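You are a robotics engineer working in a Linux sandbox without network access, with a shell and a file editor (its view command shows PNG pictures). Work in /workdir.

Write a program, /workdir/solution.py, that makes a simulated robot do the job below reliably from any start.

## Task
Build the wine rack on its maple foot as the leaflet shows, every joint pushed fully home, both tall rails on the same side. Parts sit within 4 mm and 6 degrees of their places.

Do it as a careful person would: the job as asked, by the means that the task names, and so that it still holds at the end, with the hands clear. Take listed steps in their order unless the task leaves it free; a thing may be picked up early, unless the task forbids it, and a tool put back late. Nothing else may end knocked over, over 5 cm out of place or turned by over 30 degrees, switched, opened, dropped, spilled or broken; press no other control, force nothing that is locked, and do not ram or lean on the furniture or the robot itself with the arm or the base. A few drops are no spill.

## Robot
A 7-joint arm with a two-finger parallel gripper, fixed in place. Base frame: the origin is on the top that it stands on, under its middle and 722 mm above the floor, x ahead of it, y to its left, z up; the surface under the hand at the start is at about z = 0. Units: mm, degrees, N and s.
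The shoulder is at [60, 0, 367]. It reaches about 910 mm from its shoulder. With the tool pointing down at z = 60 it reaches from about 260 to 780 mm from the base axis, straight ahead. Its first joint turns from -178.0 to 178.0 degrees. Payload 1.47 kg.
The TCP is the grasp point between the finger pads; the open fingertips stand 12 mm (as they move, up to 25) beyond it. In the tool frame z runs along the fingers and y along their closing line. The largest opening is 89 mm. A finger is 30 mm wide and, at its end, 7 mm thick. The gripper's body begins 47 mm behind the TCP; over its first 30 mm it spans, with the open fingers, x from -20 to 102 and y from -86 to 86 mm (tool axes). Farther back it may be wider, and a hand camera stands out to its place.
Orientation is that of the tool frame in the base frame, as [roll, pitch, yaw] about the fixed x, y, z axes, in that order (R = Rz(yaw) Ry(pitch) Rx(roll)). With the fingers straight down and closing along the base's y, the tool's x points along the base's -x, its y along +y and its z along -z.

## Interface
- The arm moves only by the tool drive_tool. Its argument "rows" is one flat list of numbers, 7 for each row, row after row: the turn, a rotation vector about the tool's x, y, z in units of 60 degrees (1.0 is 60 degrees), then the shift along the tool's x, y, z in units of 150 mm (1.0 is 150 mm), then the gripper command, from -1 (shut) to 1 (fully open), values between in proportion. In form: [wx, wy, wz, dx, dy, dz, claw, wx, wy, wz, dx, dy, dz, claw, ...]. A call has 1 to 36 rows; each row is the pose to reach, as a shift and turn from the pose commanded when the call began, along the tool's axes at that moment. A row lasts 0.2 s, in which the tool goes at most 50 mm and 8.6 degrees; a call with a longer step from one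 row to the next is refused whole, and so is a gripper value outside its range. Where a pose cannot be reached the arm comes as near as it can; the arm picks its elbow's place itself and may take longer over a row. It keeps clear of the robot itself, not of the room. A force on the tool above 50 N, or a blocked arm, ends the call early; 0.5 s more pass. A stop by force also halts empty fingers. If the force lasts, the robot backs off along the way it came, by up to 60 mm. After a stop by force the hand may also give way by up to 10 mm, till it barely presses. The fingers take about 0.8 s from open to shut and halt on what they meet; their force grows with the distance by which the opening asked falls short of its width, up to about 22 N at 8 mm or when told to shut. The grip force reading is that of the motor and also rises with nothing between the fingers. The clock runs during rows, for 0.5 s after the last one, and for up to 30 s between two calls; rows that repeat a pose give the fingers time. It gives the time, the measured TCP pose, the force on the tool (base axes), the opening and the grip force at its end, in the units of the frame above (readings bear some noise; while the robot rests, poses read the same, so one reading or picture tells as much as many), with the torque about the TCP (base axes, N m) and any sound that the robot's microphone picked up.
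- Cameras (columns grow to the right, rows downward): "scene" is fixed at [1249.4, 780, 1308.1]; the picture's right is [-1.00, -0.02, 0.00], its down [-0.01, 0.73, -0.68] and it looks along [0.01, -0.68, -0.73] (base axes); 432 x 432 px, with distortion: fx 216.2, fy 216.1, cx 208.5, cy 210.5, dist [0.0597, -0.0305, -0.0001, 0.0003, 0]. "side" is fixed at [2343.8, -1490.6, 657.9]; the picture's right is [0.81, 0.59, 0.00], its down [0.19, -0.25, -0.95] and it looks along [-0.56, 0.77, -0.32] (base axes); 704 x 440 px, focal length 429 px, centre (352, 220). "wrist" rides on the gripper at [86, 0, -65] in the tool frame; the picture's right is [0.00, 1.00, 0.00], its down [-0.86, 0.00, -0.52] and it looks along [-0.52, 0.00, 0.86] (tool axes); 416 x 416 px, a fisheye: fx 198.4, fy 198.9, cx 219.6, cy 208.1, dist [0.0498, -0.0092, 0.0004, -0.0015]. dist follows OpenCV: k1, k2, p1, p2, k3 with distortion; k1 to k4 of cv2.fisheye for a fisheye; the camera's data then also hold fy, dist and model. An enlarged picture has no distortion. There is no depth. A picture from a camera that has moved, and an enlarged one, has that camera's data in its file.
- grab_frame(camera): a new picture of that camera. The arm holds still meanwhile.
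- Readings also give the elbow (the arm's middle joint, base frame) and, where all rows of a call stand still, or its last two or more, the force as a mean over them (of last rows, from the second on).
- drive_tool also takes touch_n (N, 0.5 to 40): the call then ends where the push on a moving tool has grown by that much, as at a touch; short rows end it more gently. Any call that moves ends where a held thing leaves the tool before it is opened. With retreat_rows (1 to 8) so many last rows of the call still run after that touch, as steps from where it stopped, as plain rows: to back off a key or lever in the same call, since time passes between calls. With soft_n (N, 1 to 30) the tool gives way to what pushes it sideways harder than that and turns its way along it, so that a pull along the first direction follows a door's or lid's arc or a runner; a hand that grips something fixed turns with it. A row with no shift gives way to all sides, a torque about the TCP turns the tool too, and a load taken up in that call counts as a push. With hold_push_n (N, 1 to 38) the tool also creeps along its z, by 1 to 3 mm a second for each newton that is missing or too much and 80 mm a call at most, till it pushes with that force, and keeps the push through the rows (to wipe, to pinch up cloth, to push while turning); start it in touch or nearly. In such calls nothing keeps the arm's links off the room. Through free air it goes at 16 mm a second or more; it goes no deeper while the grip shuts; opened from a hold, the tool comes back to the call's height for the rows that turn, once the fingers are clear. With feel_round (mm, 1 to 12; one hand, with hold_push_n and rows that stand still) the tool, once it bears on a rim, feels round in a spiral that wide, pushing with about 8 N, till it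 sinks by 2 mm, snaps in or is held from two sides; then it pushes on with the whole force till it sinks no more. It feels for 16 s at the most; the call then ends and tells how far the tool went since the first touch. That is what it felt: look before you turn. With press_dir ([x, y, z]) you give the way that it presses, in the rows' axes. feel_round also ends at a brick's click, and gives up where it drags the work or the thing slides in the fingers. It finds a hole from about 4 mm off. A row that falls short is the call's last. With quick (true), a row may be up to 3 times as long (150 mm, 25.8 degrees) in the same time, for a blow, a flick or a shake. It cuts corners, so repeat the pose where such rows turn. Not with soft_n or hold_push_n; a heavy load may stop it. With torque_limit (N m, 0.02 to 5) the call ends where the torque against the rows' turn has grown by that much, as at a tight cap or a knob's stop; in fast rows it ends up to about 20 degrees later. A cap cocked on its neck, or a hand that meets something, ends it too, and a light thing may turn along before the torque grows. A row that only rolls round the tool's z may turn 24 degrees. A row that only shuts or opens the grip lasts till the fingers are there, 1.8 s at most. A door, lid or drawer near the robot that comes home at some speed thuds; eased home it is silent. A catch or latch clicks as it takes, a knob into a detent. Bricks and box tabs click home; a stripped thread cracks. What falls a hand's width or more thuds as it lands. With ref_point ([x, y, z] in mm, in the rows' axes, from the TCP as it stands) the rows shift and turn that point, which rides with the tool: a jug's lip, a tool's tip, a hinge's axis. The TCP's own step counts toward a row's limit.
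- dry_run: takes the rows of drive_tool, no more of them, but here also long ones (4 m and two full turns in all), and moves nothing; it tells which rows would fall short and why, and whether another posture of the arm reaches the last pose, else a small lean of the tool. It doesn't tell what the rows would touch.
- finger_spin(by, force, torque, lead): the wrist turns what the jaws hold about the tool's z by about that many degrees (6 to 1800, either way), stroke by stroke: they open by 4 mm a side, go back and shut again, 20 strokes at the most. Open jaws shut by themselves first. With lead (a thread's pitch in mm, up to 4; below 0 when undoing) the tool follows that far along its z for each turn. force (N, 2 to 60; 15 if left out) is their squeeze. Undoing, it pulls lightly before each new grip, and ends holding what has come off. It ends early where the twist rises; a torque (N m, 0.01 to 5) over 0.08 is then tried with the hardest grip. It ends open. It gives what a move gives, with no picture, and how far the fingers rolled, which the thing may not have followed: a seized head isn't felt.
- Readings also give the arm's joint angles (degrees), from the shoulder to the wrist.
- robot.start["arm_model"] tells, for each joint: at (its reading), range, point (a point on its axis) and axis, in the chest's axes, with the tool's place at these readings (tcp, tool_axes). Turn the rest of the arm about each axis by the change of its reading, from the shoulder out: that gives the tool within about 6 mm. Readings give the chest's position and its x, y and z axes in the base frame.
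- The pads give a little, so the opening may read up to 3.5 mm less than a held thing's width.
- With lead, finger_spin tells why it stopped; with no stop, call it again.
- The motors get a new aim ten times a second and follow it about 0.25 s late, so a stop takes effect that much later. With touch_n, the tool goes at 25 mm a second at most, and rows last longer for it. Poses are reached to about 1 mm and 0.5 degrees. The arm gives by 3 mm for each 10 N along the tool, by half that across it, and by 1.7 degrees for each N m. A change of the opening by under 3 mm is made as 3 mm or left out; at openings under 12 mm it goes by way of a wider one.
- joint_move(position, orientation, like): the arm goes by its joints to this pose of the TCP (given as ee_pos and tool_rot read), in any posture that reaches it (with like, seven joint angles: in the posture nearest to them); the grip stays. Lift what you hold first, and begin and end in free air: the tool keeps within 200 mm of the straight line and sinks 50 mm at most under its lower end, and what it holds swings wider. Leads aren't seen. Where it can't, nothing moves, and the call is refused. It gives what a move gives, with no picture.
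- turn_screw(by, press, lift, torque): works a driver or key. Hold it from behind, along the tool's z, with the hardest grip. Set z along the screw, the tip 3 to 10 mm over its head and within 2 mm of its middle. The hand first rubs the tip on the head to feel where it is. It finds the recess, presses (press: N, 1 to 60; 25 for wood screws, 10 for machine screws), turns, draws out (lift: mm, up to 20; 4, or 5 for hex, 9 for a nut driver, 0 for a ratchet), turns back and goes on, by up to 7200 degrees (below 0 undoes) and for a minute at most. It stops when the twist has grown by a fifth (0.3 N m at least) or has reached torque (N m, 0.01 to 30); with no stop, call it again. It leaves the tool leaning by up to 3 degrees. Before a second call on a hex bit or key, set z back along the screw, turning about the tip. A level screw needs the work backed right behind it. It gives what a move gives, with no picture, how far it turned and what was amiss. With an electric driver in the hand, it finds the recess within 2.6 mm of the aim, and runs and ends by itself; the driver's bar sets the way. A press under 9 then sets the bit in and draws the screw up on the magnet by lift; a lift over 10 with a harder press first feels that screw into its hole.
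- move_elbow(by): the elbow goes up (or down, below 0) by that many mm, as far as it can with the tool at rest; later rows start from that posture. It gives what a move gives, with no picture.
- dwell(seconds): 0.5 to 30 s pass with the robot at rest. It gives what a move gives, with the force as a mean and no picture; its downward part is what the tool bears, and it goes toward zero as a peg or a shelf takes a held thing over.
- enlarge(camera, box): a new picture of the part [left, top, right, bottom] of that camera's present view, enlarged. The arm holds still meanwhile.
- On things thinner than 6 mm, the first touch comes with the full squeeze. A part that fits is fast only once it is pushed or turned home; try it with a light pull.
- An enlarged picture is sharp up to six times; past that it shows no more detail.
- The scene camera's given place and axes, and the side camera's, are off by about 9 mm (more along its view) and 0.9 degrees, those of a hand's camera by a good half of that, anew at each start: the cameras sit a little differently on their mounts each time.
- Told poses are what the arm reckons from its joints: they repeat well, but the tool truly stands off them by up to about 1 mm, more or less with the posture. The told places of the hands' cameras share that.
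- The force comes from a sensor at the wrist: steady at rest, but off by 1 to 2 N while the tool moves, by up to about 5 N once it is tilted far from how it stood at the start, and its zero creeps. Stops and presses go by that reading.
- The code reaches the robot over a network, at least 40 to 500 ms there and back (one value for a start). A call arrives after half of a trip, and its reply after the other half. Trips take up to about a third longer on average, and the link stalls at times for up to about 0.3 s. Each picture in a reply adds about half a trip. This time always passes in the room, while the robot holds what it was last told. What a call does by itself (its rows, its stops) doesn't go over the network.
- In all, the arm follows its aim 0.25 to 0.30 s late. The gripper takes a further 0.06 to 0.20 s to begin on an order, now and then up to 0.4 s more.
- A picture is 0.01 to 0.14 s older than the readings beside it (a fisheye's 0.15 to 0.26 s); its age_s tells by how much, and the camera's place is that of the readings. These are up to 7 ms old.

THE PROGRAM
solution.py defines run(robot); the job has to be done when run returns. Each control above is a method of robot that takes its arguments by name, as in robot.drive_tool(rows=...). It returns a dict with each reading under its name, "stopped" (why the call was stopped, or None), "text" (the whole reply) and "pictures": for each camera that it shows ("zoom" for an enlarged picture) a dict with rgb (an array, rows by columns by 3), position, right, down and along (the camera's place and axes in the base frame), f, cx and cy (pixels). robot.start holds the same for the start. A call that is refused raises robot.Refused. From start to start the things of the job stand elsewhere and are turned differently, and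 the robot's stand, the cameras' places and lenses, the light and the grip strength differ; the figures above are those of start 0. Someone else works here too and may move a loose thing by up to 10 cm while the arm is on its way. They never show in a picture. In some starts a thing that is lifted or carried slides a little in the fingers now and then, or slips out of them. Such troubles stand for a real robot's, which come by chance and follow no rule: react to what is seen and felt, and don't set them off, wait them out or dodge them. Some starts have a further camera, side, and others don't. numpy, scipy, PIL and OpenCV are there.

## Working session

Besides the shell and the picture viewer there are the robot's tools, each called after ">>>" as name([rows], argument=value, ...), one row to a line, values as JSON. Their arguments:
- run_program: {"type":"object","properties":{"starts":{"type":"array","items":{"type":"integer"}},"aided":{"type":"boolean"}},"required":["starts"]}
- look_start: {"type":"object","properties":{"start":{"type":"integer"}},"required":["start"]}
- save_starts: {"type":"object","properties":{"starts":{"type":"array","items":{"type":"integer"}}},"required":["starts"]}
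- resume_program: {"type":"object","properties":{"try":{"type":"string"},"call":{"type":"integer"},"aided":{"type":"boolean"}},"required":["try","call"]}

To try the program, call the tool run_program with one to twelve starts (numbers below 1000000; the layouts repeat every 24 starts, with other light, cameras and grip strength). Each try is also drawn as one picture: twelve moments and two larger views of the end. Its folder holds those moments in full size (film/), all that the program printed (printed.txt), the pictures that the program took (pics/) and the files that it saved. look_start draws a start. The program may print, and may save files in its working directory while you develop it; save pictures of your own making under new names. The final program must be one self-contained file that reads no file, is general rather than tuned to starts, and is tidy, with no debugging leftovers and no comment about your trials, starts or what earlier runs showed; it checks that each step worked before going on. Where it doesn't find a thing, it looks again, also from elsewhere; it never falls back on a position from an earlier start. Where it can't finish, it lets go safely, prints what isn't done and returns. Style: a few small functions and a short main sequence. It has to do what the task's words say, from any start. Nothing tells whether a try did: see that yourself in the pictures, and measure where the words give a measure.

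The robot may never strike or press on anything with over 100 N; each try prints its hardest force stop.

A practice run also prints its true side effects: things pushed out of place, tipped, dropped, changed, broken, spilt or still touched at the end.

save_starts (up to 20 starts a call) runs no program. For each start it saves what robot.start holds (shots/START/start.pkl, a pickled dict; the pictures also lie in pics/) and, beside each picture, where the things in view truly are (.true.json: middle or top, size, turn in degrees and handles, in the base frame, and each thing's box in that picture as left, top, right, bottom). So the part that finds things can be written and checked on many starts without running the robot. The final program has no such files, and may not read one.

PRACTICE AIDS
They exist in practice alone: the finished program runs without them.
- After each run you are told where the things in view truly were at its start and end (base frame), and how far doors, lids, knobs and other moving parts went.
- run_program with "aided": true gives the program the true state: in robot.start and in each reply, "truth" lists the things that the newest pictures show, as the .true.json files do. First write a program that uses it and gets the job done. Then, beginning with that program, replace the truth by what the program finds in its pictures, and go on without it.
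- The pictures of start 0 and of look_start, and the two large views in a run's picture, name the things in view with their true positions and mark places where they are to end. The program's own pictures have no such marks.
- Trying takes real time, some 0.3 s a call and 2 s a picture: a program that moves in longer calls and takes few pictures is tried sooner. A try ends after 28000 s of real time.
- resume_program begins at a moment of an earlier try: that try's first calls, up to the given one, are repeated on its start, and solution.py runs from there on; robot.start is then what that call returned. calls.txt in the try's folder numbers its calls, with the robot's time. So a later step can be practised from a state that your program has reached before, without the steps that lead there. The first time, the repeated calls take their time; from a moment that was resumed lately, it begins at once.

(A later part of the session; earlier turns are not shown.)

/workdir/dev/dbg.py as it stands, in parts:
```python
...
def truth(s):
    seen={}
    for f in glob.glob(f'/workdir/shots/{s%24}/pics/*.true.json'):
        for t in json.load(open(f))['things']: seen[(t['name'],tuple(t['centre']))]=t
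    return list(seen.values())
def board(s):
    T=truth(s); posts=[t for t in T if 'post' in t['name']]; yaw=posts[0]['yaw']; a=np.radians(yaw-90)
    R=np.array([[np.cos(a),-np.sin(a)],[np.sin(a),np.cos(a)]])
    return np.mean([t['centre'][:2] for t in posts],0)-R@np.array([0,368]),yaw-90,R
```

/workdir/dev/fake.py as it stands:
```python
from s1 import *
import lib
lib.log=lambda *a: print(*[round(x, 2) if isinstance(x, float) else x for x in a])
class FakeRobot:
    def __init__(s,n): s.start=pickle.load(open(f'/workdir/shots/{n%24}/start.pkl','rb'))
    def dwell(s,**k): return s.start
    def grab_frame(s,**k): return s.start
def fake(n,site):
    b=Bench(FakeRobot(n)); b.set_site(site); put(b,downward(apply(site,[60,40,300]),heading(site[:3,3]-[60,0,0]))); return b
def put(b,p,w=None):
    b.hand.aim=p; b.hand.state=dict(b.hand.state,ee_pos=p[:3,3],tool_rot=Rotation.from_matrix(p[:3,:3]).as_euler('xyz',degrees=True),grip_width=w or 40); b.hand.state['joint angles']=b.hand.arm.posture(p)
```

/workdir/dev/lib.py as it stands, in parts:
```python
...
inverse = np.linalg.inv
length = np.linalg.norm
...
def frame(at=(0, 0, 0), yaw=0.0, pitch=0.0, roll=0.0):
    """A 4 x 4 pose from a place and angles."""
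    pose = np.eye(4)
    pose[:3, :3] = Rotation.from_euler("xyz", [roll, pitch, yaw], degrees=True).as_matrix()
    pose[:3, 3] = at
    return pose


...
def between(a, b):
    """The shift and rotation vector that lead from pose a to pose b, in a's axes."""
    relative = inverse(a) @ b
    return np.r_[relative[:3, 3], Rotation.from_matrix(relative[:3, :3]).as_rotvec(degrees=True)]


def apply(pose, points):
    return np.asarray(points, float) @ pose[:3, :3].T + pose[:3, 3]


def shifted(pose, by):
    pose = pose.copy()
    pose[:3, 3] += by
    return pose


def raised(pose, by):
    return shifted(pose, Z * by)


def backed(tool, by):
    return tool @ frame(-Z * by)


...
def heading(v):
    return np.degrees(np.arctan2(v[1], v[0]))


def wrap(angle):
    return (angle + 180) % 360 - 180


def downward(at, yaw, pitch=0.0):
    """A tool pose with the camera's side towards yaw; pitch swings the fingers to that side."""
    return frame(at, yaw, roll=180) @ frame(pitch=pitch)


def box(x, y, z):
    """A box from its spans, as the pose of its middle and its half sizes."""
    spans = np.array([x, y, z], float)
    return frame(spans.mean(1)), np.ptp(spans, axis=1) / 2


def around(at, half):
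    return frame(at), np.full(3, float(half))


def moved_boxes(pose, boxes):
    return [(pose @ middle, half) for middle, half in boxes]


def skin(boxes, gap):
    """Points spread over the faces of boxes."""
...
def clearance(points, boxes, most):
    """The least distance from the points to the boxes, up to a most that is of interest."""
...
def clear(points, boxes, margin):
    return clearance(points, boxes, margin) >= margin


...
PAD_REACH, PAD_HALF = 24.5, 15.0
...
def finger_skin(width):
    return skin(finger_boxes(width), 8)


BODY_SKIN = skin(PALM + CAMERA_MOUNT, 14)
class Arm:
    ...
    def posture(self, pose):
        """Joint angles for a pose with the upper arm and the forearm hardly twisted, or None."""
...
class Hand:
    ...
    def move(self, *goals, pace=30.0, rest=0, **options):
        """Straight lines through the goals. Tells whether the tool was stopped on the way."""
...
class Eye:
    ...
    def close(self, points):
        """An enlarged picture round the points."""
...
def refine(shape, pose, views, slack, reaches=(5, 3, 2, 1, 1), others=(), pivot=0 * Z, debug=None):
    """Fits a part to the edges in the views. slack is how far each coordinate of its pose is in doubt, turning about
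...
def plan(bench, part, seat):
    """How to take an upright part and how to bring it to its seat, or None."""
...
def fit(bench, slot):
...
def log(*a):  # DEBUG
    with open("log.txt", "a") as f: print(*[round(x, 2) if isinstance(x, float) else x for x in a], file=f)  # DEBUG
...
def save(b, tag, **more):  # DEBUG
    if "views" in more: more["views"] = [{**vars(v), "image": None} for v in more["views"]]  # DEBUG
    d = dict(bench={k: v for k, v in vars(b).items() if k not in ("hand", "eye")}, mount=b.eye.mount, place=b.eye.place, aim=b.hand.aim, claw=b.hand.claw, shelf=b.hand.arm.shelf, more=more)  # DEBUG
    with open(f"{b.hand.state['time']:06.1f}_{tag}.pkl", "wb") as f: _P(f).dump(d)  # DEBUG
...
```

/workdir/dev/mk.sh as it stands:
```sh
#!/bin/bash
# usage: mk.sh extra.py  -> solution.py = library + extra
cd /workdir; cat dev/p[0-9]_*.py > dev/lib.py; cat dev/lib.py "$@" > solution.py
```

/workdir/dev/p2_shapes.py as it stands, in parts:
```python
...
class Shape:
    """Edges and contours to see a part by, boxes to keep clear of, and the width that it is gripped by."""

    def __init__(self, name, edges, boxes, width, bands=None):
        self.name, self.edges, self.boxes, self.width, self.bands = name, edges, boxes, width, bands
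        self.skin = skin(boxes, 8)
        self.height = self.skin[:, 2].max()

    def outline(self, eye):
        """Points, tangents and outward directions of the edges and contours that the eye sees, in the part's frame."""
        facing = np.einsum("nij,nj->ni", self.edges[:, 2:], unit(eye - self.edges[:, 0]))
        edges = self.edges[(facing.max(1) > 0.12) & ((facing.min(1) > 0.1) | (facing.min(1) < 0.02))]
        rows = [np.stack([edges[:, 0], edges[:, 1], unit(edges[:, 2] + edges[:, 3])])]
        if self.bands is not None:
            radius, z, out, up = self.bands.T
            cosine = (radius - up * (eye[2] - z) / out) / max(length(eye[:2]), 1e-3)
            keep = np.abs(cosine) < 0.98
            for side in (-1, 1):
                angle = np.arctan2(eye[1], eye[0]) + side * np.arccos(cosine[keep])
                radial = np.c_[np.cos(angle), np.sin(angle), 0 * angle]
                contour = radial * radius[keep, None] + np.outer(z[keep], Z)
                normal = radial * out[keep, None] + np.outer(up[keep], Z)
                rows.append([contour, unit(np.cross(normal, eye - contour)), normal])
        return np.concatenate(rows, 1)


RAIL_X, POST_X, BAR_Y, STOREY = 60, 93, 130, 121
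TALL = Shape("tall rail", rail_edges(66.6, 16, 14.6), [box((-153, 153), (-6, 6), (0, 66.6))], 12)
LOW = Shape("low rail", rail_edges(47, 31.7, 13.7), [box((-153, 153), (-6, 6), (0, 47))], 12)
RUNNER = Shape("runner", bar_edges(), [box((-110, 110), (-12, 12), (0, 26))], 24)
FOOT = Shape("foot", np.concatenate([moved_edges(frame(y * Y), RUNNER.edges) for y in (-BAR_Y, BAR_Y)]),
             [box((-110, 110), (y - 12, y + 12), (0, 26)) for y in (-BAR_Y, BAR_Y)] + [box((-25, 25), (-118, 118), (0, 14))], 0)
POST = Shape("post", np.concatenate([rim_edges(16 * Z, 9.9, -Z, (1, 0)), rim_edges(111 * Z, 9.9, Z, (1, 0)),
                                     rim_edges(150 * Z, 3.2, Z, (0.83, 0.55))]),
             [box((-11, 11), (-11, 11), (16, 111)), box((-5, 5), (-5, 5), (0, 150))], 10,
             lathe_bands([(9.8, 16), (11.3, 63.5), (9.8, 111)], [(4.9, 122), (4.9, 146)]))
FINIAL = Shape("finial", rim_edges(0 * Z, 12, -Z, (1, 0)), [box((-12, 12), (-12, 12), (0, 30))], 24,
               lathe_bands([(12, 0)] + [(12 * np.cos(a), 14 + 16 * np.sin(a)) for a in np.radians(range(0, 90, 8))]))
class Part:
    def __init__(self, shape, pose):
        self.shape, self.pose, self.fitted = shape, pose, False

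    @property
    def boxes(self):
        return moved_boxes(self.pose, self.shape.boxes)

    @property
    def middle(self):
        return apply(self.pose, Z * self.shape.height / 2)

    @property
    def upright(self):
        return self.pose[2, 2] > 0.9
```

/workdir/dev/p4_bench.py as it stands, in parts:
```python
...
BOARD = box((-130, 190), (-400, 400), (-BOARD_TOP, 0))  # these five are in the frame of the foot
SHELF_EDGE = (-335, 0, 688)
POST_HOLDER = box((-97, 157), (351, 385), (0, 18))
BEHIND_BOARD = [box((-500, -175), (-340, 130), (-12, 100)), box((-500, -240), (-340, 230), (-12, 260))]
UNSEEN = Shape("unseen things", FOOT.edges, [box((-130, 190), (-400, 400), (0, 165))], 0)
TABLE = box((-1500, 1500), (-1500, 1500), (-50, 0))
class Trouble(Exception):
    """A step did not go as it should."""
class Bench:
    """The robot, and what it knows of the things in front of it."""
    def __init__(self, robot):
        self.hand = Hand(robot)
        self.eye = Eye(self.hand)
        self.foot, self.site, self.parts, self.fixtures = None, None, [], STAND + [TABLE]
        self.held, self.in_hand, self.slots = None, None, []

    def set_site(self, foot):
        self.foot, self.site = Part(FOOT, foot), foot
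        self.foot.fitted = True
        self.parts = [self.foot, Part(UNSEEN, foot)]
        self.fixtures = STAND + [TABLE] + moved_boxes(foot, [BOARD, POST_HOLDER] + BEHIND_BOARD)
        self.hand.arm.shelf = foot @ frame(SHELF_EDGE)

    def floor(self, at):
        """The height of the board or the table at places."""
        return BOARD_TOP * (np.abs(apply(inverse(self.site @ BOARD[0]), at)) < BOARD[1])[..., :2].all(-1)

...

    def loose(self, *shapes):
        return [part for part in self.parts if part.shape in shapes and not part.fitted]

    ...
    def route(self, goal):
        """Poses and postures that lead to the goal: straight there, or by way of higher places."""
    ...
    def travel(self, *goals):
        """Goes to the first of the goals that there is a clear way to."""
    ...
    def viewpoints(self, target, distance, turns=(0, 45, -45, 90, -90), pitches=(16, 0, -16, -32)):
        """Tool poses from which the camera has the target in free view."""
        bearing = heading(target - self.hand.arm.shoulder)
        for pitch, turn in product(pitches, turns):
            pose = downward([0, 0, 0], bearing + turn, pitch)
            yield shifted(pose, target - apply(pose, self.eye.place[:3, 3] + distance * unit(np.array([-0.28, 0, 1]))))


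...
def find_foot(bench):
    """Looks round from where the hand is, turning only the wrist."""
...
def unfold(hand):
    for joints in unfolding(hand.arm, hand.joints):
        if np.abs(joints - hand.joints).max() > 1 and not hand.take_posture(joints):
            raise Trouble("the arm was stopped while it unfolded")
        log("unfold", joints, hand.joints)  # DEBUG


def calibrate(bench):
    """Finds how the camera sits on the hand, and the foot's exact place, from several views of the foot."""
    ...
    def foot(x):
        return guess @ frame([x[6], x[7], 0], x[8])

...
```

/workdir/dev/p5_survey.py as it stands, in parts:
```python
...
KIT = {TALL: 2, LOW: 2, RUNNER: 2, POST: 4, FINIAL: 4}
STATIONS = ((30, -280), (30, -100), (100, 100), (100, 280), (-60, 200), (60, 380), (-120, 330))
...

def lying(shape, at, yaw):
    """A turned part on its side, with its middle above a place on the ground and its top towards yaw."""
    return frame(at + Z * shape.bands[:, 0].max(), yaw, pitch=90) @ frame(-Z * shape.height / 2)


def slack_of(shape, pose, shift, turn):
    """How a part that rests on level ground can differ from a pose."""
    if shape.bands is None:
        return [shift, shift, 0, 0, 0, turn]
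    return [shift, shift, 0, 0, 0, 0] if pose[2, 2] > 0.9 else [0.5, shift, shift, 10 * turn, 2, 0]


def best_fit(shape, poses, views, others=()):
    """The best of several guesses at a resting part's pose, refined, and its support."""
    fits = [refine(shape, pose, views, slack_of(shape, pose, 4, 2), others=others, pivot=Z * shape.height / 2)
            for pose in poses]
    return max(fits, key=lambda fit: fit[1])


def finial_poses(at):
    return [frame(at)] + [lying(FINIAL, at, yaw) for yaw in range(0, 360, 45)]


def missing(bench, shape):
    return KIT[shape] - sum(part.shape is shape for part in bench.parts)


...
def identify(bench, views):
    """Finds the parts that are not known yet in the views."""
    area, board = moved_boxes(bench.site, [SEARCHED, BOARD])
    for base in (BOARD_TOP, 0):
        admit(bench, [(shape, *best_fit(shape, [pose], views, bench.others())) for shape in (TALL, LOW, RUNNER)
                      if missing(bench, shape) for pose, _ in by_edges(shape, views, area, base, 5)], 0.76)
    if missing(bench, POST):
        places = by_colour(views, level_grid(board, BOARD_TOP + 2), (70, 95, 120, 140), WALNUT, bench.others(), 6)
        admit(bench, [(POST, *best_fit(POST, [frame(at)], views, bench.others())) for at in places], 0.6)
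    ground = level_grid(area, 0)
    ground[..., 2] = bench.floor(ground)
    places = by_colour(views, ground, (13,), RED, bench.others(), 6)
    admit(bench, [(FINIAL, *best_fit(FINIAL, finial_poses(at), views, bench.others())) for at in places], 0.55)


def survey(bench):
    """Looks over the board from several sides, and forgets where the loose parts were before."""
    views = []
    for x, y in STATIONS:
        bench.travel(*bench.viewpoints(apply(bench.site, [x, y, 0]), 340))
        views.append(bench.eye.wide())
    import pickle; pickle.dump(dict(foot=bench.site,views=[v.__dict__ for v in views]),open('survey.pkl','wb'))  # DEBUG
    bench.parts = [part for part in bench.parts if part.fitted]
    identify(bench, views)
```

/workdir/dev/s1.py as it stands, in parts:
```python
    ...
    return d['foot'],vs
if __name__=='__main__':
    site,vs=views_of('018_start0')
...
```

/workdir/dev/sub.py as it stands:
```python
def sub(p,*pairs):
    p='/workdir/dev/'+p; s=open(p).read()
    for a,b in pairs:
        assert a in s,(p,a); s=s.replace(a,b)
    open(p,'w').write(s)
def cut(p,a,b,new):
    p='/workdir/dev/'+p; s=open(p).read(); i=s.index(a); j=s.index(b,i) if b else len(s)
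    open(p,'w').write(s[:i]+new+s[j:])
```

```bash
cd /workdir/dev; cat > p6_handling.py <<'E'
# ---------------------------------------------------------------- planning grips

BACKS, LIFT, LEAN = (55, 35), 22, 16
ENTRY = {RUNNER: 40, POST: 16, FINIAL: 14}  # how far above its seat a part begins to engage
HOVER = {TALL: 85, LOW: 85, RUNNER: 65, POST: 40, FINIAL: 40}
RACK = box((-150, 150), (-175, 175), (0, 200))

Hold = namedtuple("Hold", "tools grip width")  # tool poses that hold a part alike; the tool in its frame; its width there
Access = namedtuple("Access", "tool opening back entry")  # how the hand gets to a part or to the part's goal


class Slot:
    """A place in the rack, given by points on the parts in other slots."""

    def __init__(self, shape, *anchors):
        self.shape, self.anchors, self.part, self.setbacks = shape, anchors, None, 0

    @property
    def seat(self):
        points = [apply(slot.part.pose, point) for slot, point in self.anchors]
        return frame(np.mean(points, 0), heading(points[-1] - points[0]))


def leaflet(foot):
    """The slots in the order of the leaflet's steps. The tall rails go on the side away from the robot."""
    base = Slot(FOOT)
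    base.part = foot
    sides, ends = ((TALL, RAIL_X), (LOW, -RAIL_X)), (-BAR_Y, BAR_Y)
    lower = [Slot(shape, *((base, [x, y, 0]) for y in ends)) for shape, x in sides]
    posts = [Slot(POST, (base, [x, y, 10])) for x in (POST_X, -POST_X) for y in ends]
    runners = [Slot(RUNNER, *((base, [x, y, STOREY]) for x in (-POST_X, POST_X))) for y in ends]
    upper = [Slot(shape, *((runner, [x, 0, 0]) for runner in runners)) for shape, x in sides]
    finials = [Slot(FINIAL, (runner, [x, 0, 26])) for x in (POST_X, -POST_X) for runner in runners]
    return [*lower, *posts, *runners, *upper, *finials]


def entries(shape):
    """Ways into a seat, as poses relative to it. A rail leans, dips one edge into its notches, is brought up
    against their walls and straightens there; the other parts are led in by their chamfers."""
    if shape in ENTRY:
        return [[frame(Z * (ENTRY[shape] + 5))]]

    def leaning(side, roll, gap, depth):
        return frame([0, side * 6.3, 26], roll=-side * roll) @ frame([0, -side * (6 + gap), -13 - depth])
    stages = [(LEAN, 4, 2), *np.linspace((LEAN, -1, 2), (0, -2, 2.5), 9), (0, -2, 5), (0, 0.3, 8)]
    return [[raised(leaning(side, *stages[0]), 22)] + [leaning(side, *stage) for stage in stages] for side in (1, -1)]


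def pinch(x, low, pitch=0, roll=0):
    """The tool in a part's frame: it closes along y at x, with the lowest corner of its pads at the height low."""
    tool = frame(roll=roll) @ downward([0, 0, 0], 0, pitch)
    spot = apply(tool, [-np.clip(pitch / 3, -7, 7), 0, PAD_REACH - 8])
    corners = apply(tool, [[side * PAD_HALF, 0, PAD_REACH] for side in (-1, 1)])
    return shifted(tool, [x - spot[0], -spot[1], low - corners[:, 2].min()])


def side_pinch(radius, low, pitch):
    """A pinch from the side of a turned part, with the pads just short of the ground that the part lies on."""
    tilt = np.radians(abs(pitch))
    return pinch(np.sign(pitch) * (radius - 2.5 - 22 * np.cos(tilt) - 8 * np.sin(tilt)), low, pitch)


def level(grip):
    """The grip as it is once the pads have turned the part square to them."""
    square = frame(roll=np.degrees(np.arcsin(grip[2, 1]))) @ grip
    return shifted(square, -Y * square[1, 3])


def grips(part):
    """Ways to hold a part, the best first, each with the width that the fingers have to span."""
    shape = part.shape
    if not part.upright:
        return [(side_pinch(shape.radius, 70 if shape is POST else 3.5, pitch), 2 * shape.radius)
                for pitch in (70, 80, 90, -70, -80, -90, 60, -60)]
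    if shape is POST:
        return [(pinch(0, 115, pitch), 10) for pitch in (0, -15, 15, -30, 30, -45, 45)]
    if shape is FINIAL:
        return [(pinch(x, low, pitch), 24) for (x, low), pitch in product(
            ((0, 3), (6, 3), (-6, 3), (0, 14.5)), (0, -10, 15, -20, 25, -30, 35, 45))]
    if shape is RUNNER:
        return [(pinch(x, low, pitch), 24) for low, x, pitch in product((4, 14), (0, 25, -25), (0, -15, 15, -30, 30))]
    middles = product((0, 10, -10), (36, 28), ((0, 0), (0, 15), (0, -15), (0, 35), (-42, 35)))
    crests = product((0, 10, -10, 18, -18, 24, -24, 30, -30), (20, 14), ((42, 0), (-42, 0), (-42, 30)))
    return [(pinch(x, shape.height - deep, pitch, roll), 12 + max(abs(roll) - 10, 0) * 0.6)
            for roll, deep, (x, pitch) in [*middles, *crests]]


def twins(bench, shape, pose, grip):
    """The tool poses at which a grip holds a part alike, those that turn the wrist least first."""
    bearing = heading(pose[:3, 3] - bench.hand.arm.shoulder)
    tools = [pose @ frame(yaw=yaw) @ grip for yaw in range(0, 360, 15 if shape.turned else 180)]
    return sorted(tools, key=lambda tool: abs(wrap(heading(tool[:3, 1]) + 90 - bearing)) + 500 * abs(tool[2, 1]) * shape.turned)


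def firm_holds(bench, part):
    for grip, width in grips(part):
        yield Hold(twins(bench, part.shape, part.pose, grip), level(grip), width)


def rough_holds(bench, part):
    """Holds that will do to move a part aside: a lying finial can be pinched from any side for that."""
    yield from firm_holds(bench, part)
    if part.shape is FINIAL and not part.upright:
        ground = frame(part.middle - Z * FINIAL.radius)
        for low, pitch in product((3, 7), (0, -10, -20, -25, -30, 15, 30)):
            for tool in twins(bench, FINIAL, ground, pinch(0, low, pitch)):
                yield Hold([tool], inverse(part.pose) @ tool, 33)


def room_for(bench, part, width, poses):
    """The widest of some openings with which the hand is free at all the poses, if the arm reaches them."""
    obstacles = bench.obstacles(part)

    def free(points, margin):
        return all(clear(apply(pose, points), obstacles, margin) for pose in poses)
    opening = free(BODY_SKIN, 7) and next((w for w in round(width) + np.array([16, 10, 6]) if free(finger_skin(w), 2)), 0)
    return opening if opening and all(bench.hand.arm.posture(pose) is not None for pose in poses) else 0


def lift_off(tool, back):
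    return [raised(tool, LIFT), raised(backed(tool, back - LIFT), LIFT)]


def way_in(bench, part, hold):
    """How the hand can take a part with a hold, or None."""
    for back, tool in product(BACKS, hold.tools):
        if opening := room_for(bench, part, hold.width, [tool, backed(tool, back), *lift_off(tool, back)]):
            return Access(tool, opening, back, None)
    return None


def way_out(bench, part, hold, goals, ways):
    """How the hand can bring a part to one of the goals by one of the ways, and leave it there, or None."""
    for goal in goals:
        for back, tool in product(BACKS, twins(bench, part.shape, goal, hold.grip)):
            poses = [tool, raised(tool, HOVER[part.shape]), backed(tool, back)]
            if opening := room_for(bench, part, hold.width, poses):
                for entry in ways:
                    if room_for(bench, part, hold.width, [tool @ inverse(hold.grip) @ pose @ hold.grip for pose in entry[:2]]):
                        return Access(tool, opening, back, entry)
    return None


def plans(bench, part, holds, goals, ways):
    """The holds with which a part can be brought to one of the goals, each with its way in and out."""
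    for hold in holds:
        taking = way_in(bench, part, hold)
        leaving = taking and way_out(bench, part, hold, goals, ways)
        if leaving and bench.route(backed(taking.tool, taking.back)):
            yield part, hold, taking, leaving


def free_spots(bench, part):
    """Poses in which a part can rest on the board, away from the rack; the roomiest and handiest first."""
    shape, spots = part.shape, []
    rest = frame() if part.upright else lying(shape, 0 * Z, 0)
    obstacles = bench.others(part) + moved_boxes(bench.site, HOLDERS) + moved_boxes(bench.foot.pose, [RACK])
    for x, y, yaw in product(range(-30, 91, 30), range(-335, 340, 14), range(0, 180, 30)):
        spot = bench.site @ frame([x, y, 0], yaw) @ rest
        points = apply(spot, shape.skin)
        if bench.floor(points).all() and (room := clearance(points, obstacles, 60)) > 5:
            spots.append((abs(length((spot[:3, 3] - bench.hand.arm.shoulder)[:2]) - 430) / 10 - room, spot))
    return [spot for _, spot in sorted(spots, key=lambda scored: scored[0])[:18]]


def plans_to_fit(bench, slot):
    if clear(apply(slot.seat, slot.shape.skin), [b for part in bench.loose(*KIT) if part.shape is not slot.shape for b in part.boxes], 1):
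        for part in sorted(bench.loose(slot.shape), key=lambda part: length(part.middle - apply(bench.site, 200 * X))):
            yield from plans(bench, part, firm_holds(bench, part), [slot.seat], entries(slot.shape))


def plans_to_clear(bench, slot):
    """Plans that move a wanted part to a handier place, or else a part that is close to it or to its seat."""
    crowded = moved_boxes(slot.seat, slot.shape.boxes) + [b for part in bench.loose(slot.shape) for b in part.boxes]
    gaps = {part: clearance(apply(part.pose, part.shape.skin), crowded, 90) for part in bench.loose(*KIT)}
    for part in sorted(gaps, key=lambda part: (sum(length(part.middle - at) < 30 for at in bench.parked), gaps[part])):
        if gaps[part] < 90:
            yield from plans(bench, part, rough_holds(bench, part), free_spots(bench, part), [[]])


E
cat > p7_work.py <<'E'
# ---------------------------------------------------------------- taking a part and fitting it

SEARCH = ((0, 0), (0, 0), (-2, 0), (2, 0), (0, 2), (0, -2))


def features(part):
    """Groups of points that enlarged pictures of a part should take in."""
    points = part.shape.skin
    if part.shape.turned or (part.shape is RUNNER and part.fitted):
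        return [apply(part.pose, points)]
    along = points[:, int(part.shape is FOOT)]
    return [apply(part.pose, points[side * along > 0.55 * along.max()]) for side in (-1, 1)]


def look_at(bench, *parts):
    bench.hand.rest()
    return [bench.eye.close(points) for part in parts for points in features(part)]


def inspect(bench, part):
    """Measures a loose part from where the hand is. Tells whether it is near to how it was thought to be."""
    shape, before, views, others = part.shape, part.pose, look_at(bench, part), bench.others(part)
    save(bench, "inspect", views=views, part=part)  # DEBUG
    pose, support = best_fit(shape, [before], views, others, play=1.5)
    if shape is FINIAL and (support < 0.8 or not part.upright):
        other = best_fit(shape, finial_poses(bench, part.middle), views, others, play=1.5)
        pose, support = other if other[1] > support + 0.05 else (pose, support)
    log("inspect", shape.name, between(before, pose), support)  # DEBUG
    if support < 0.68:
        raise Trouble(f"a {shape.name} is not where it was")
    part.pose = pose
    return length(pose[:3, 3] - before[:3, 3]) < 6 and pose[:3, 2] @ before[:3, 2] > 0.985


def check_grip(bench):
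    if bench.hand.width < 5:
        part, bench.held = bench.held, None
        bench.parts.remove(part)
        raise Trouble(f"a {part.shape.name} is not in the fingers")


def take(bench, part, hold, taking):
    """Takes a part and lifts it. Tells whether it did, or whether a close look calls for another plan."""
    hand, on_part = bench.hand, inverse(part.pose) @ taking.tool
    hand.grip(taking.opening)
    bench.travel(backed(taking.tool, taking.back))
    if not inspect(bench, part):
        return False
    tool = part.pose @ on_part
    hand.move(backed(tool, taking.back - 5))
    if hand.move(tool, touch_n=6):
        hand.move(backed(tool, taking.back))
        raise Trouble(f"the fingers met something on their way to a {part.shape.name}")
    hand.grip(0)
    log("gripped", hand.width, hand.state["finger_force"], hand.force)  # DEBUG
    bench.held, bench.in_hand, bench.hold = part, inverse(hold.grip), hold
    hand.move(*lift_off(tool, taking.back), pace=12)
    log("lifted", hand.width, hand.force, hand.state["stopped"], hand.state["time"])  # DEBUG
    check_grip(bench)
    return True


def measure_load(bench, views):
    """Finds how the held part sits in the fingers; it may have slid down or turned between the pads."""
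    part, flat = bench.held, 0.3 * (not bench.held.shape.turned)
    pivot = apply(inverse(bench.in_hand), [0, 0, PAD_REACH - 10])
    pose, support = refine(part.shape, part.pose, views, [1, 1, 1, 0.2, 0.1, flat], pivot=pivot)
    slid = max((refine(part.shape, raised(part.pose, -drop), views, [2, 1, 3, 0.2, 3, flat], pivot=pivot)
                for drop in (0, 4, 8, 12)), key=lambda fit: fit[1])
    log("in hand", between(part.pose, pose), support, between(part.pose, slid[0]), slid[1], bench.hand.width)  # DEBUG
    if slid[1] > support + 0.1:
        pose, support = slid
    if support < 0.55:
        raise Trouble(f"a {part.shape.name} does not sit in the fingers as it should")
    part.pose, bench.in_hand = pose, inverse(bench.hand.pose) @ pose


def measure_supports(bench, supports, views):
    """Finds what the held part is to sit on; the rest of the rack goes with that."""
    seen = {}
    for below in supports:
        pose, support = refine(below.shape, below.pose, views, [1.5, 1.5, 0.7, 0.1, 0.1, 0.5], (5, 3, 2, 1, 1),
                               bench.others(below) + bench.held.boxes)
        log("support", below.shape.name, between(below.pose, pose), support)  # DEBUG
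        if support > 0.7:
            seen[below] = pose
    if not seen:
        raise Trouble("the rack is not where it was")
    drift = np.mean([pose[:3, 3] - below.pose[:3, 3] for below, pose in seen.items()], 0) * [1, 1, 0]
    for part in bench.rack:
        part.pose = seen.get(part, shifted(part.pose, drift))


def measure(bench, slot):
    """Measures the held part and its seat in the same pictures. Gives the seat, turned as the part is."""
    check_grip(bench)
    part, supports = bench.held, list({anchor.part: None for anchor, _ in slot.anchors})
    part.pose = bench.hand.pose @ bench.in_hand
    views = look_at(bench, part, *supports)
    save(bench, "measure", views=views, part=part, supports=supports)  # DEBUG
    measure_load(bench, views)
    measure_supports(bench, supports, views)
    turn = wrap(heading(part.pose[:3, 0]) - heading(slot.seat[:3, 0]))
    return slot.seat @ frame(yaw=turn if part.shape.turned else 180 * round(turn / 180))


def lower_into(bench, seat, entry):
    """Lowers the held part into a seat and pushes it home, or draws it out again. Tells whether it is home."""
    hand, grip = bench.hand, inverse(bench.in_hand)
    goal, above = seat @ grip, seat @ entry[0] @ grip
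    hand.move(above, pace=15)
    if entry[1:]:
        hand.move(*(seat @ pose @ grip for pose in entry[1:]), touch_n=14)
        log("entered", between(hand.aim, hand.pose), hand.force, str(hand.state["stopped"])[:18])  # DEBUG
    hand.move(raised(goal, -5), touch_n=9)
    gap = hand.pose[2, 3] - goal[2, 3]
    log("down", gap, between(goal, hand.pose), hand.force, hand.width, str(hand.state["stopped"])[:18])  # DEBUG
    if gap > 2:
        hand.move(raised(hand.aim, above[2, 3] - hand.aim[2, 3]), pace=8)
        return False
    hand.move(raised(goal, -10), touch_n=12)
    log("pushed", hand.pose[2, 3] - goal[2, 3], hand.force)  # DEBUG
    hand.move(goal)
    return True


def insert(bench, slot, leaving):
    bench.travel(hover := raised(leaving.tool, HOVER[slot.shape]))
    for shift in SEARCH:
        seat = measure(bench, slot)
        if lower_into(bench, seat @ frame([*shift, 0]), leaving.entry):
            return
        bench.hand.move(hover, pace=15)
    raise Trouble(f"a {slot.shape.name} does not go in")


def release(bench, leaving):
    hand, part = bench.hand, bench.held
    part.pose, bench.held = hand.pose @ bench.in_hand, None
    hand.grip(leaving.opening)
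    hand.move(backed(hand.aim, leaving.back), pace=20)


def verify(bench, slot, part):
    """Looks whether a part sits in its slot. One that stands proud stays loose, to be fitted again."""
    seat = frame(slot.seat[:3, 3], heading(part.pose[:3, 0]))
    views = look_at(bench, part)
    save(bench, "verify", views=views, part=part)  # DEBUG
    slack = [1, 1, 2, 0.5, 1, 0.5 * (not part.shape.turned)]
    fits = [refine(part.shape, raised(seat, proud), views, slack, others=bench.others(part)) for proud in (0, 5, 10)]
    pose, support = max(fits, key=lambda fit: fit[1] + 0.1 * (fit is fits[0]))
    log("verify", between(seat, pose), support, [fit[1] for fit in fits])  # DEBUG
    if support < 0.6:
        raise Trouble(f"a {part.shape.name} is not in its place")
    if np.abs(apply(pose, part.shape.skin) - apply(seat, part.shape.skin)).max() < 3:
        part.pose, part.fitted, slot.part = seat, True, part
    else:
        part.pose, slot.setbacks = pose, slot.setbacks + 1


def set_down(bench, leaving):
    """Puts the held part down at a free spot, by touch."""
    hand, part = bench.hand, bench.held
    bench.travel(raised(leaving.tool, HOVER[part.shape]))
    check_grip(bench)
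    hand.move(raised(leaving.tool, 30), pace=15)
    hand.move(raised(leaving.tool, -3), touch_n=4)
    log("set down", between(leaving.tool, hand.pose), hand.force)  # DEBUG
    release(bench, leaving)
    bench.parked.append(part.middle)


def advance(bench, slot):
    """Fits a part into a slot, or else makes room for that. After setbacks it tries other grips."""
    save(bench, "fit")  # DEBUG
    fitting = list(islice(plans_to_fit(bench, slot), slot.setbacks // 2 + 1))
    if not (plan := fitting[-1] if fitting else next(plans_to_clear(bench, slot), None)):
        raise Trouble(f"no {slot.shape.name} is to be had")
    part, hold, taking, leaving = plan
    log("=====" if fitting else "-----", part.shape.name, part.middle, part.upright, between(frame(roll=180), inverse(part.pose) @ taking.tool), taking[1:3], leaving[1:3], bench.hand.state["time"])  # DEBUG
    if not take(bench, part, hold, taking):
        return
    if fitting:
        insert(bench, slot, leaving)
        release(bench, leaving)
        verify(bench, slot, part)
    else:
        set_down(bench, leaving)
        survey(bench)


def empty_hand(bench):
    """Puts down what the hand still holds."""
    if bench.held:
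        part = bench.held
        leaving = way_out(bench, part, bench.hold._replace(grip=inverse(bench.in_hand)), free_spots(bench, part), [[]])
        if not leaving:
            raise Trouble(f"there is no place to put down a {part.shape.name}")
        set_down(bench, leaving)


def build(bench):
    """Fills the slots in their order. After any trouble it frees the hand and looks at everything anew."""
    in_doubt = True
    while (slot := next((slot for slot in bench.slots if not slot.part), None)) and slot.setbacks < 8 and len(bench.parked) < 12:
        try:
            if in_doubt:
                empty_hand(bench)
                survey(bench)
            in_doubt = False
            advance(bench, slot)
        except Trouble as trouble:
            print("Trying again:", trouble)
            log("TROUBLE", trouble, bench.hand.state["time"], bench.hand.state["stopped"])  # DEBUG
            in_doubt, slot.setbacks = True, slot.setbacks + 1


E
cat > e6.py <<'E'
def run(robot):
    bench = Bench(robot)
    try:
        bench.set_site(find_foot(bench)); unfold(bench.hand); calibrate(bench)
        bench.slots = leaflet(bench.foot)
        build(bench)
    except Trouble as trouble:
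        print("Not done:", trouble, bench.hand.state["time"], bench.hand.state["stopped"])
    print("open:", [slot.shape.name for slot in bench.slots if not slot.part])
E
python3 - <<'E'
from sub import *
sub('p2_shapes.py',('''    """Edges and contours to see a part by, boxes to keep clear of, and the width that it is gripped by."""

    def __init__(self, name, edges, boxes, width, bands=None):
        self.name, self.edges, self.boxes, self.width, self.bands = name, edges, boxes, width, bands
        self.skin = skin(boxes, 8)
        self.height = self.skin[:, 2].max()
''','''    """Edges to see a part by, boxes to keep clear of, and for a turned part the bands of its profile."""

    def __init__(self, name, edges, boxes, bands=None):
        self.name, self.edges, self.boxes, self.bands = name, edges, boxes, bands
        self.skin, self.turned = skin(boxes, 8), bands is not None
        self.height, self.radius = self.skin[:, 2].max(), self.skin[:, 1].max()
'''),("if self.bands is not None:","if self.turned:"),("(0, 66.6))], 12)","(0, 66.6))])"),("(0, 47))], 12)","(0, 47))])"),("(0, 26))], 24)","(0, 26))])"),("(0, 14))], 0)","(0, 14))])"),
("[box((-11, 11), (-11, 11), (16, 111)), box((-5, 5), (-5, 5), (0, 150))], 10,","[box((-11.3, 11.3), (-11.3, 11.3), (16, 111)), box((-5, 5), (-5, 5), (0, 150))],"),("(0, 30))], 24,","(0, 30))],"))
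sub('p4_bench.py',("POST_HOLDER = box((-97, 157), (351, 385), (0, 18))","HOLDERS = [box((-97, 157), (351, 385), (0, 18))] + [box((x - 11, x + 11), (y - 15, y + 15), (0, 10))\n                                                    for x, y in product((-50, 110), (-195, -251, -307, -363))]"),
("(0, 165))], 0)","(0, 165))])"),("[BOARD, POST_HOLDER] + BEHIND_BOARD","[BOARD] + HOLDERS + BEHIND_BOARD"),
("self.held, self.in_hand, self.slots = None, None, []","self.held, self.hold, self.in_hand, self.slots, self.parked = None, None, None, [], []"),
("    def loose(self, *shapes):","    @property\n    def rack(self):\n        return [part for part in self.parts if part.fitted]\n\n    def loose(self, *shapes):"))
cut('p5_survey.py','def lying','def missing','''def lying(shape, at, yaw):
    """A turned part on its side, with its middle above a place on the ground and its top towards yaw."""
    return frame(at + Z * shape.radius, yaw, pitch=90) @ frame(-Z * shape.height / 2)


def best_fit(shape, poses, views, others=(), play=0.0):
    """The best of several guesses at a resting part's pose, refined, and its support. play is the doubt in its height."""
    def slack(pose):
        if not shape.turned:
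            return [4, 4, play, 0, play / 3, 2]
        return [4, 4, play, 0, 0, 0] if pose[2, 2] > 0.9 else [0.5 + play, 4, 4, 15, 2, 0]
    return max((refine(shape, pose, views, slack(pose), others=others, pivot=Z * shape.height / 2) for pose in poses),
               key=lambda fit: fit[1])


def finial_poses(bench, at):
    """A finial upright or lying at a place; near the board's edge, both on and off the board."""
    grounds = [np.r_[at[:2], z] for z in set(bench.floor(skin([around(at, 8)], 16)))]
    return [frame(ground) for ground in grounds] + [lying(FINIAL, *spot) for spot in product(grounds, range(0, 360, 45))]


''')
sub('p5_survey.py',("finial_poses(at), views, bench.others())) for at in places], 0.55)","finial_poses(bench, at), views, bench.others())) for at in places], 0.5)"),
("""    for x, y in STATIONS:
        bench.travel(*bench.viewpoints(apply(bench.site, [x, y, 0]), 340))
""","""    for x, y in STATIONS:
        bench.travel(*bench.viewpoints(apply(bench.site, [x, y, 0]), 340))
        if bench.hand.claw < 1:
            bench.hand.grip(89)
"""),
("    import pickle; pickle.dump(dict(foot=bench.site,views=[v.__dict__ for v in views]),open('survey.pkl','wb'))  # DEBUG\n    bench.parts = [part for part in bench.parts if part.fitted]\n","    save(bench, 'survey', views=views)  # DEBUG\n    bench.parts = bench.rack\n"))
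E
cat > s4.py <<'E'
from fake import *
import sys
SH={'tall':TALL,'low':LOW,'runner':RUNNER,'post':POST,'finial':FINIAL}
def scene(s):
    c,yaw,R=dbg.board(s); site=frame([*(c+R@[-30,0]),12],yaw); b=fake(s,site); b.parts=[b.foot]
    for t in dbg.truth(s):
        sh=next((v for k,v in SH.items() if k in t['name'].split()),None)
        if sh is None: continue
        at=np.array(t['centre'])-Z*sh.height/2
        if sh is FINIAL and t['centre'][2]==12: pose=lying(sh,at*[1,1,0],t['yaw'])
        else: pose=frame(at,t['yaw']+(90 if sh is RUNNER else 0))
        b.parts.append(Part(sh,pose))
    while missing(b,FINIAL): b.parts.append(Part(FINIAL,site@frame([100,250,0])))
    b.slots=leaflet(b.foot)
    return b
def desc(b,part,hold,t,l):
    g=inverse(part.pose)@t.tool; e=Rotation.from_matrix((frame(roll=180)@hold.grip)[:3,:3]).as_euler('XYZ',degrees=True)
    return f"{part.shape.name}{part.middle[:2].round()}{'' if part.upright else 'L'} p{e[1]:.0f} r{np.degrees(np.arcsin(t.tool[2,1])):.0f} tilt{np.degrees(np.arccos(-t.tool[2,2])):.0f} x{hold.grip[0,3]:.0f} z{hold.grip[2,3]:.0f} o{t.opening}/{l.opening} b{t.back}/{l.back} j7 {b.hand.arm.posture(t.tool)[6]:.0f}/{b.hand.arm.posture(l.tool)[6]:.0f}"
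def play(b,out):
    for _ in range(24):
        slot=next((s for s in b.slots if not s.part),None)
        if not slot: return
        t0=time.time(); p=next(plans_to_fit(b,slot),None); fit=bool(p); p=p or next(plans_to_clear(b,slot),None)
        if not p: out.append(f"NONE {slot.shape.name} {[(q.middle.round(),q.upright) for q in b.loose(slot.shape)]}"); return
        part,hold,t,l=p; d=desc(b,*p)
        put(b,lift_off(t.tool,t.back)[1],hold.width); b.held,b.in_hand=part,inverse(hold.grip); r=b.route(raised(l.tool,HOVER[part.shape])); b.held=None
        if not r: d+=' NOROUTE'
        part.pose=l.tool@inverse(hold.grip); put(b,backed(l.tool,l.back),l.opening); dt=time.time()-t0
        if fit: part.fitted=True; slot.part=part
        else: b.parked.append(part.middle); d='PARK '+d+f' -> {apply(inverse(b.site),part.middle).round()}'
        if not fit or dt>4 or not r or not part.upright or ' p0 r0' not in d.replace('-0 ','0 '): out.append(d+f' {dt:.1f}s')
def one(s):
    b=scene(s); t=time.time(); out=[]; play(b,out)
    return f'{s} {time.time()-t:.0f}s\n   '+'\n   '.join(out)
if __name__=='__main__':
    from multiprocessing import Pool
    with Pool(4) as P:
        for r in P.imap(one,map(int,sys.argv[1:])): print(r,flush=True)
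E
./mk.sh dev/e6.py; nproc; export OMP_NUM_THREADS=1 OPENBLAS_NUM_THREADS=1; time python3 s4.py 0 1 7 8 13 14 19 20 21 23
```

```text
2
0 27s
   post[410. -22.] p-15 r0 tilt15 x-1 z143 o26/26 b55/55 j7 8/-3 0.6s
   post[340. -22.] p-30 r0 tilt30 x2 z144 o26/26 b55/55 j7 -2/15 2.2s
   post[270. -22.] p-45 r0 tilt45 x7 z143 o26/26 b55/55 j7 -2/3 3.9s
   runner[ 346. -203.] p0 r0 tilt0 x0 z28 o40/40 b55/55 j7 -34/-61 NOROUTE 0.6s
   runner[ 375. -143.] p-15 r0 tilt15 x-1 z32 o40/40 b55/55 j7 -12/-29 0.4s
   tall rail[ 375. -697.] p35 r0 tilt35 x-46 z59 o28/28 b55/55 j7 -97/-152 1.1s
   low rail[ 375. -753.] p30 r18 tilt35 x-44 z53 o33/33 b55/55 j7 -105/-162 4.5s
   finial[249. -63.] p-10 r0 tilt10 x-0 z30 o40/40 b35/55 j7 5/-47 NOROUTE 1.4s
   NONE finial [(array([ 156., -116.,   12.]), np.False_)]/workdir/dev/s4.py:18: RuntimeWarning: invalid value encountered in arccos
  return f"{part.shape.name}{part.middle[:2].round()}{'' if part.upright else 'L'} p{e[1]:.0f} r{np.degrees(np.arcsin(t.tool[2,1])):.0f} tilt{np.degrees(np.arccos(-t.tool[2,2])):.0f} x{hold.grip[0,3]:.0f} z{hold.grip[2,3]:.0f} o{t.opening}/{l.opening} b{t.back}/{l.back} j7 {b.hand.arm.posture(t.tool)[6]:.0f}/{b.hand.arm.posture(l.tool)[6]:.0f}"
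multiprocessing.pool.RemoteTraceback: 
"""
Traceback (most recent call last):
  File "/workdir/dev/s4.py", line 33, in one
    b=scene(s); t=time.time(); out=[]; play(b,out)
                                       ~~~~^^^^^^^
  File "/workdir/dev/s4.py", line 23, in play
    t0=time.time(); p=next(plans_to_fit(b,slot),None); fit=bool(p); p=p or next(plans_to_clear(b,slot),None)
                      ~~~~^^^^^^^^^^^^^^^^^^^^^^^^^^^
  File "/workdir/dev/lib.py", line 977, in plans_to_fit
    yield from plans(bench, part, firm_holds(bench, part), [slot.seat], entries(slot.shape))
  File "/workdir/dev/lib.py", line 957, in plans
    if leaving and bench.route(backed(taking.tool, taking.back)):
                   ~~~~~~~~~~~^^^^^^^^^^^^^^^^^^^^^^^^^^^^^^^^^^
  File "/workdir/dev/lib.py", line 646, in route
    if all(self.leg_is_clear(a, b, ends) for a, b in zip(postures, postures[1:])):
       ~~~^^^^^^^^^^^^^^^^^^^^^^^^^^^^^^^^^^^^^^^^^^^^^^^^^^^^^^^^^^^^^^^^^^^^^^^
  File "/workdir/dev/lib.py", line 646, in <genexpr>
    if all(self.leg_is_clear(a, b, ends) for a, b in zip(postures, postures[1:])):
           ~~~~~~~~~~~~~~~~~^^^^^^^^^^^^
  File "/workdir/dev/lib.py", line 624, in leg_is_clear
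    for share in np.linspace(0, 1, int(np.abs(end - start).max() / 3) + 4)[1:]:
                                              ~~~~^~~~~~~
TypeError: unsupported operand type(s) for -: 'float' and 'NoneType'
"""

The above exception was the direct cause of the following exception:

Traceback (most recent call last):
  File "/workdir/dev/s4.py", line 38, in <module>
    for r in P.imap(one,map(int,sys.argv[1:])): print(r,flush=True)
             ~~~~~~^^^^^^^^^^^^^^^^^^^^^^^^^^^
TypeError: unsupported operand type(s) for -: 'float' and 'NoneType'

real	0m28.059s
user	0m53.271s
sys	0m0.260s
```

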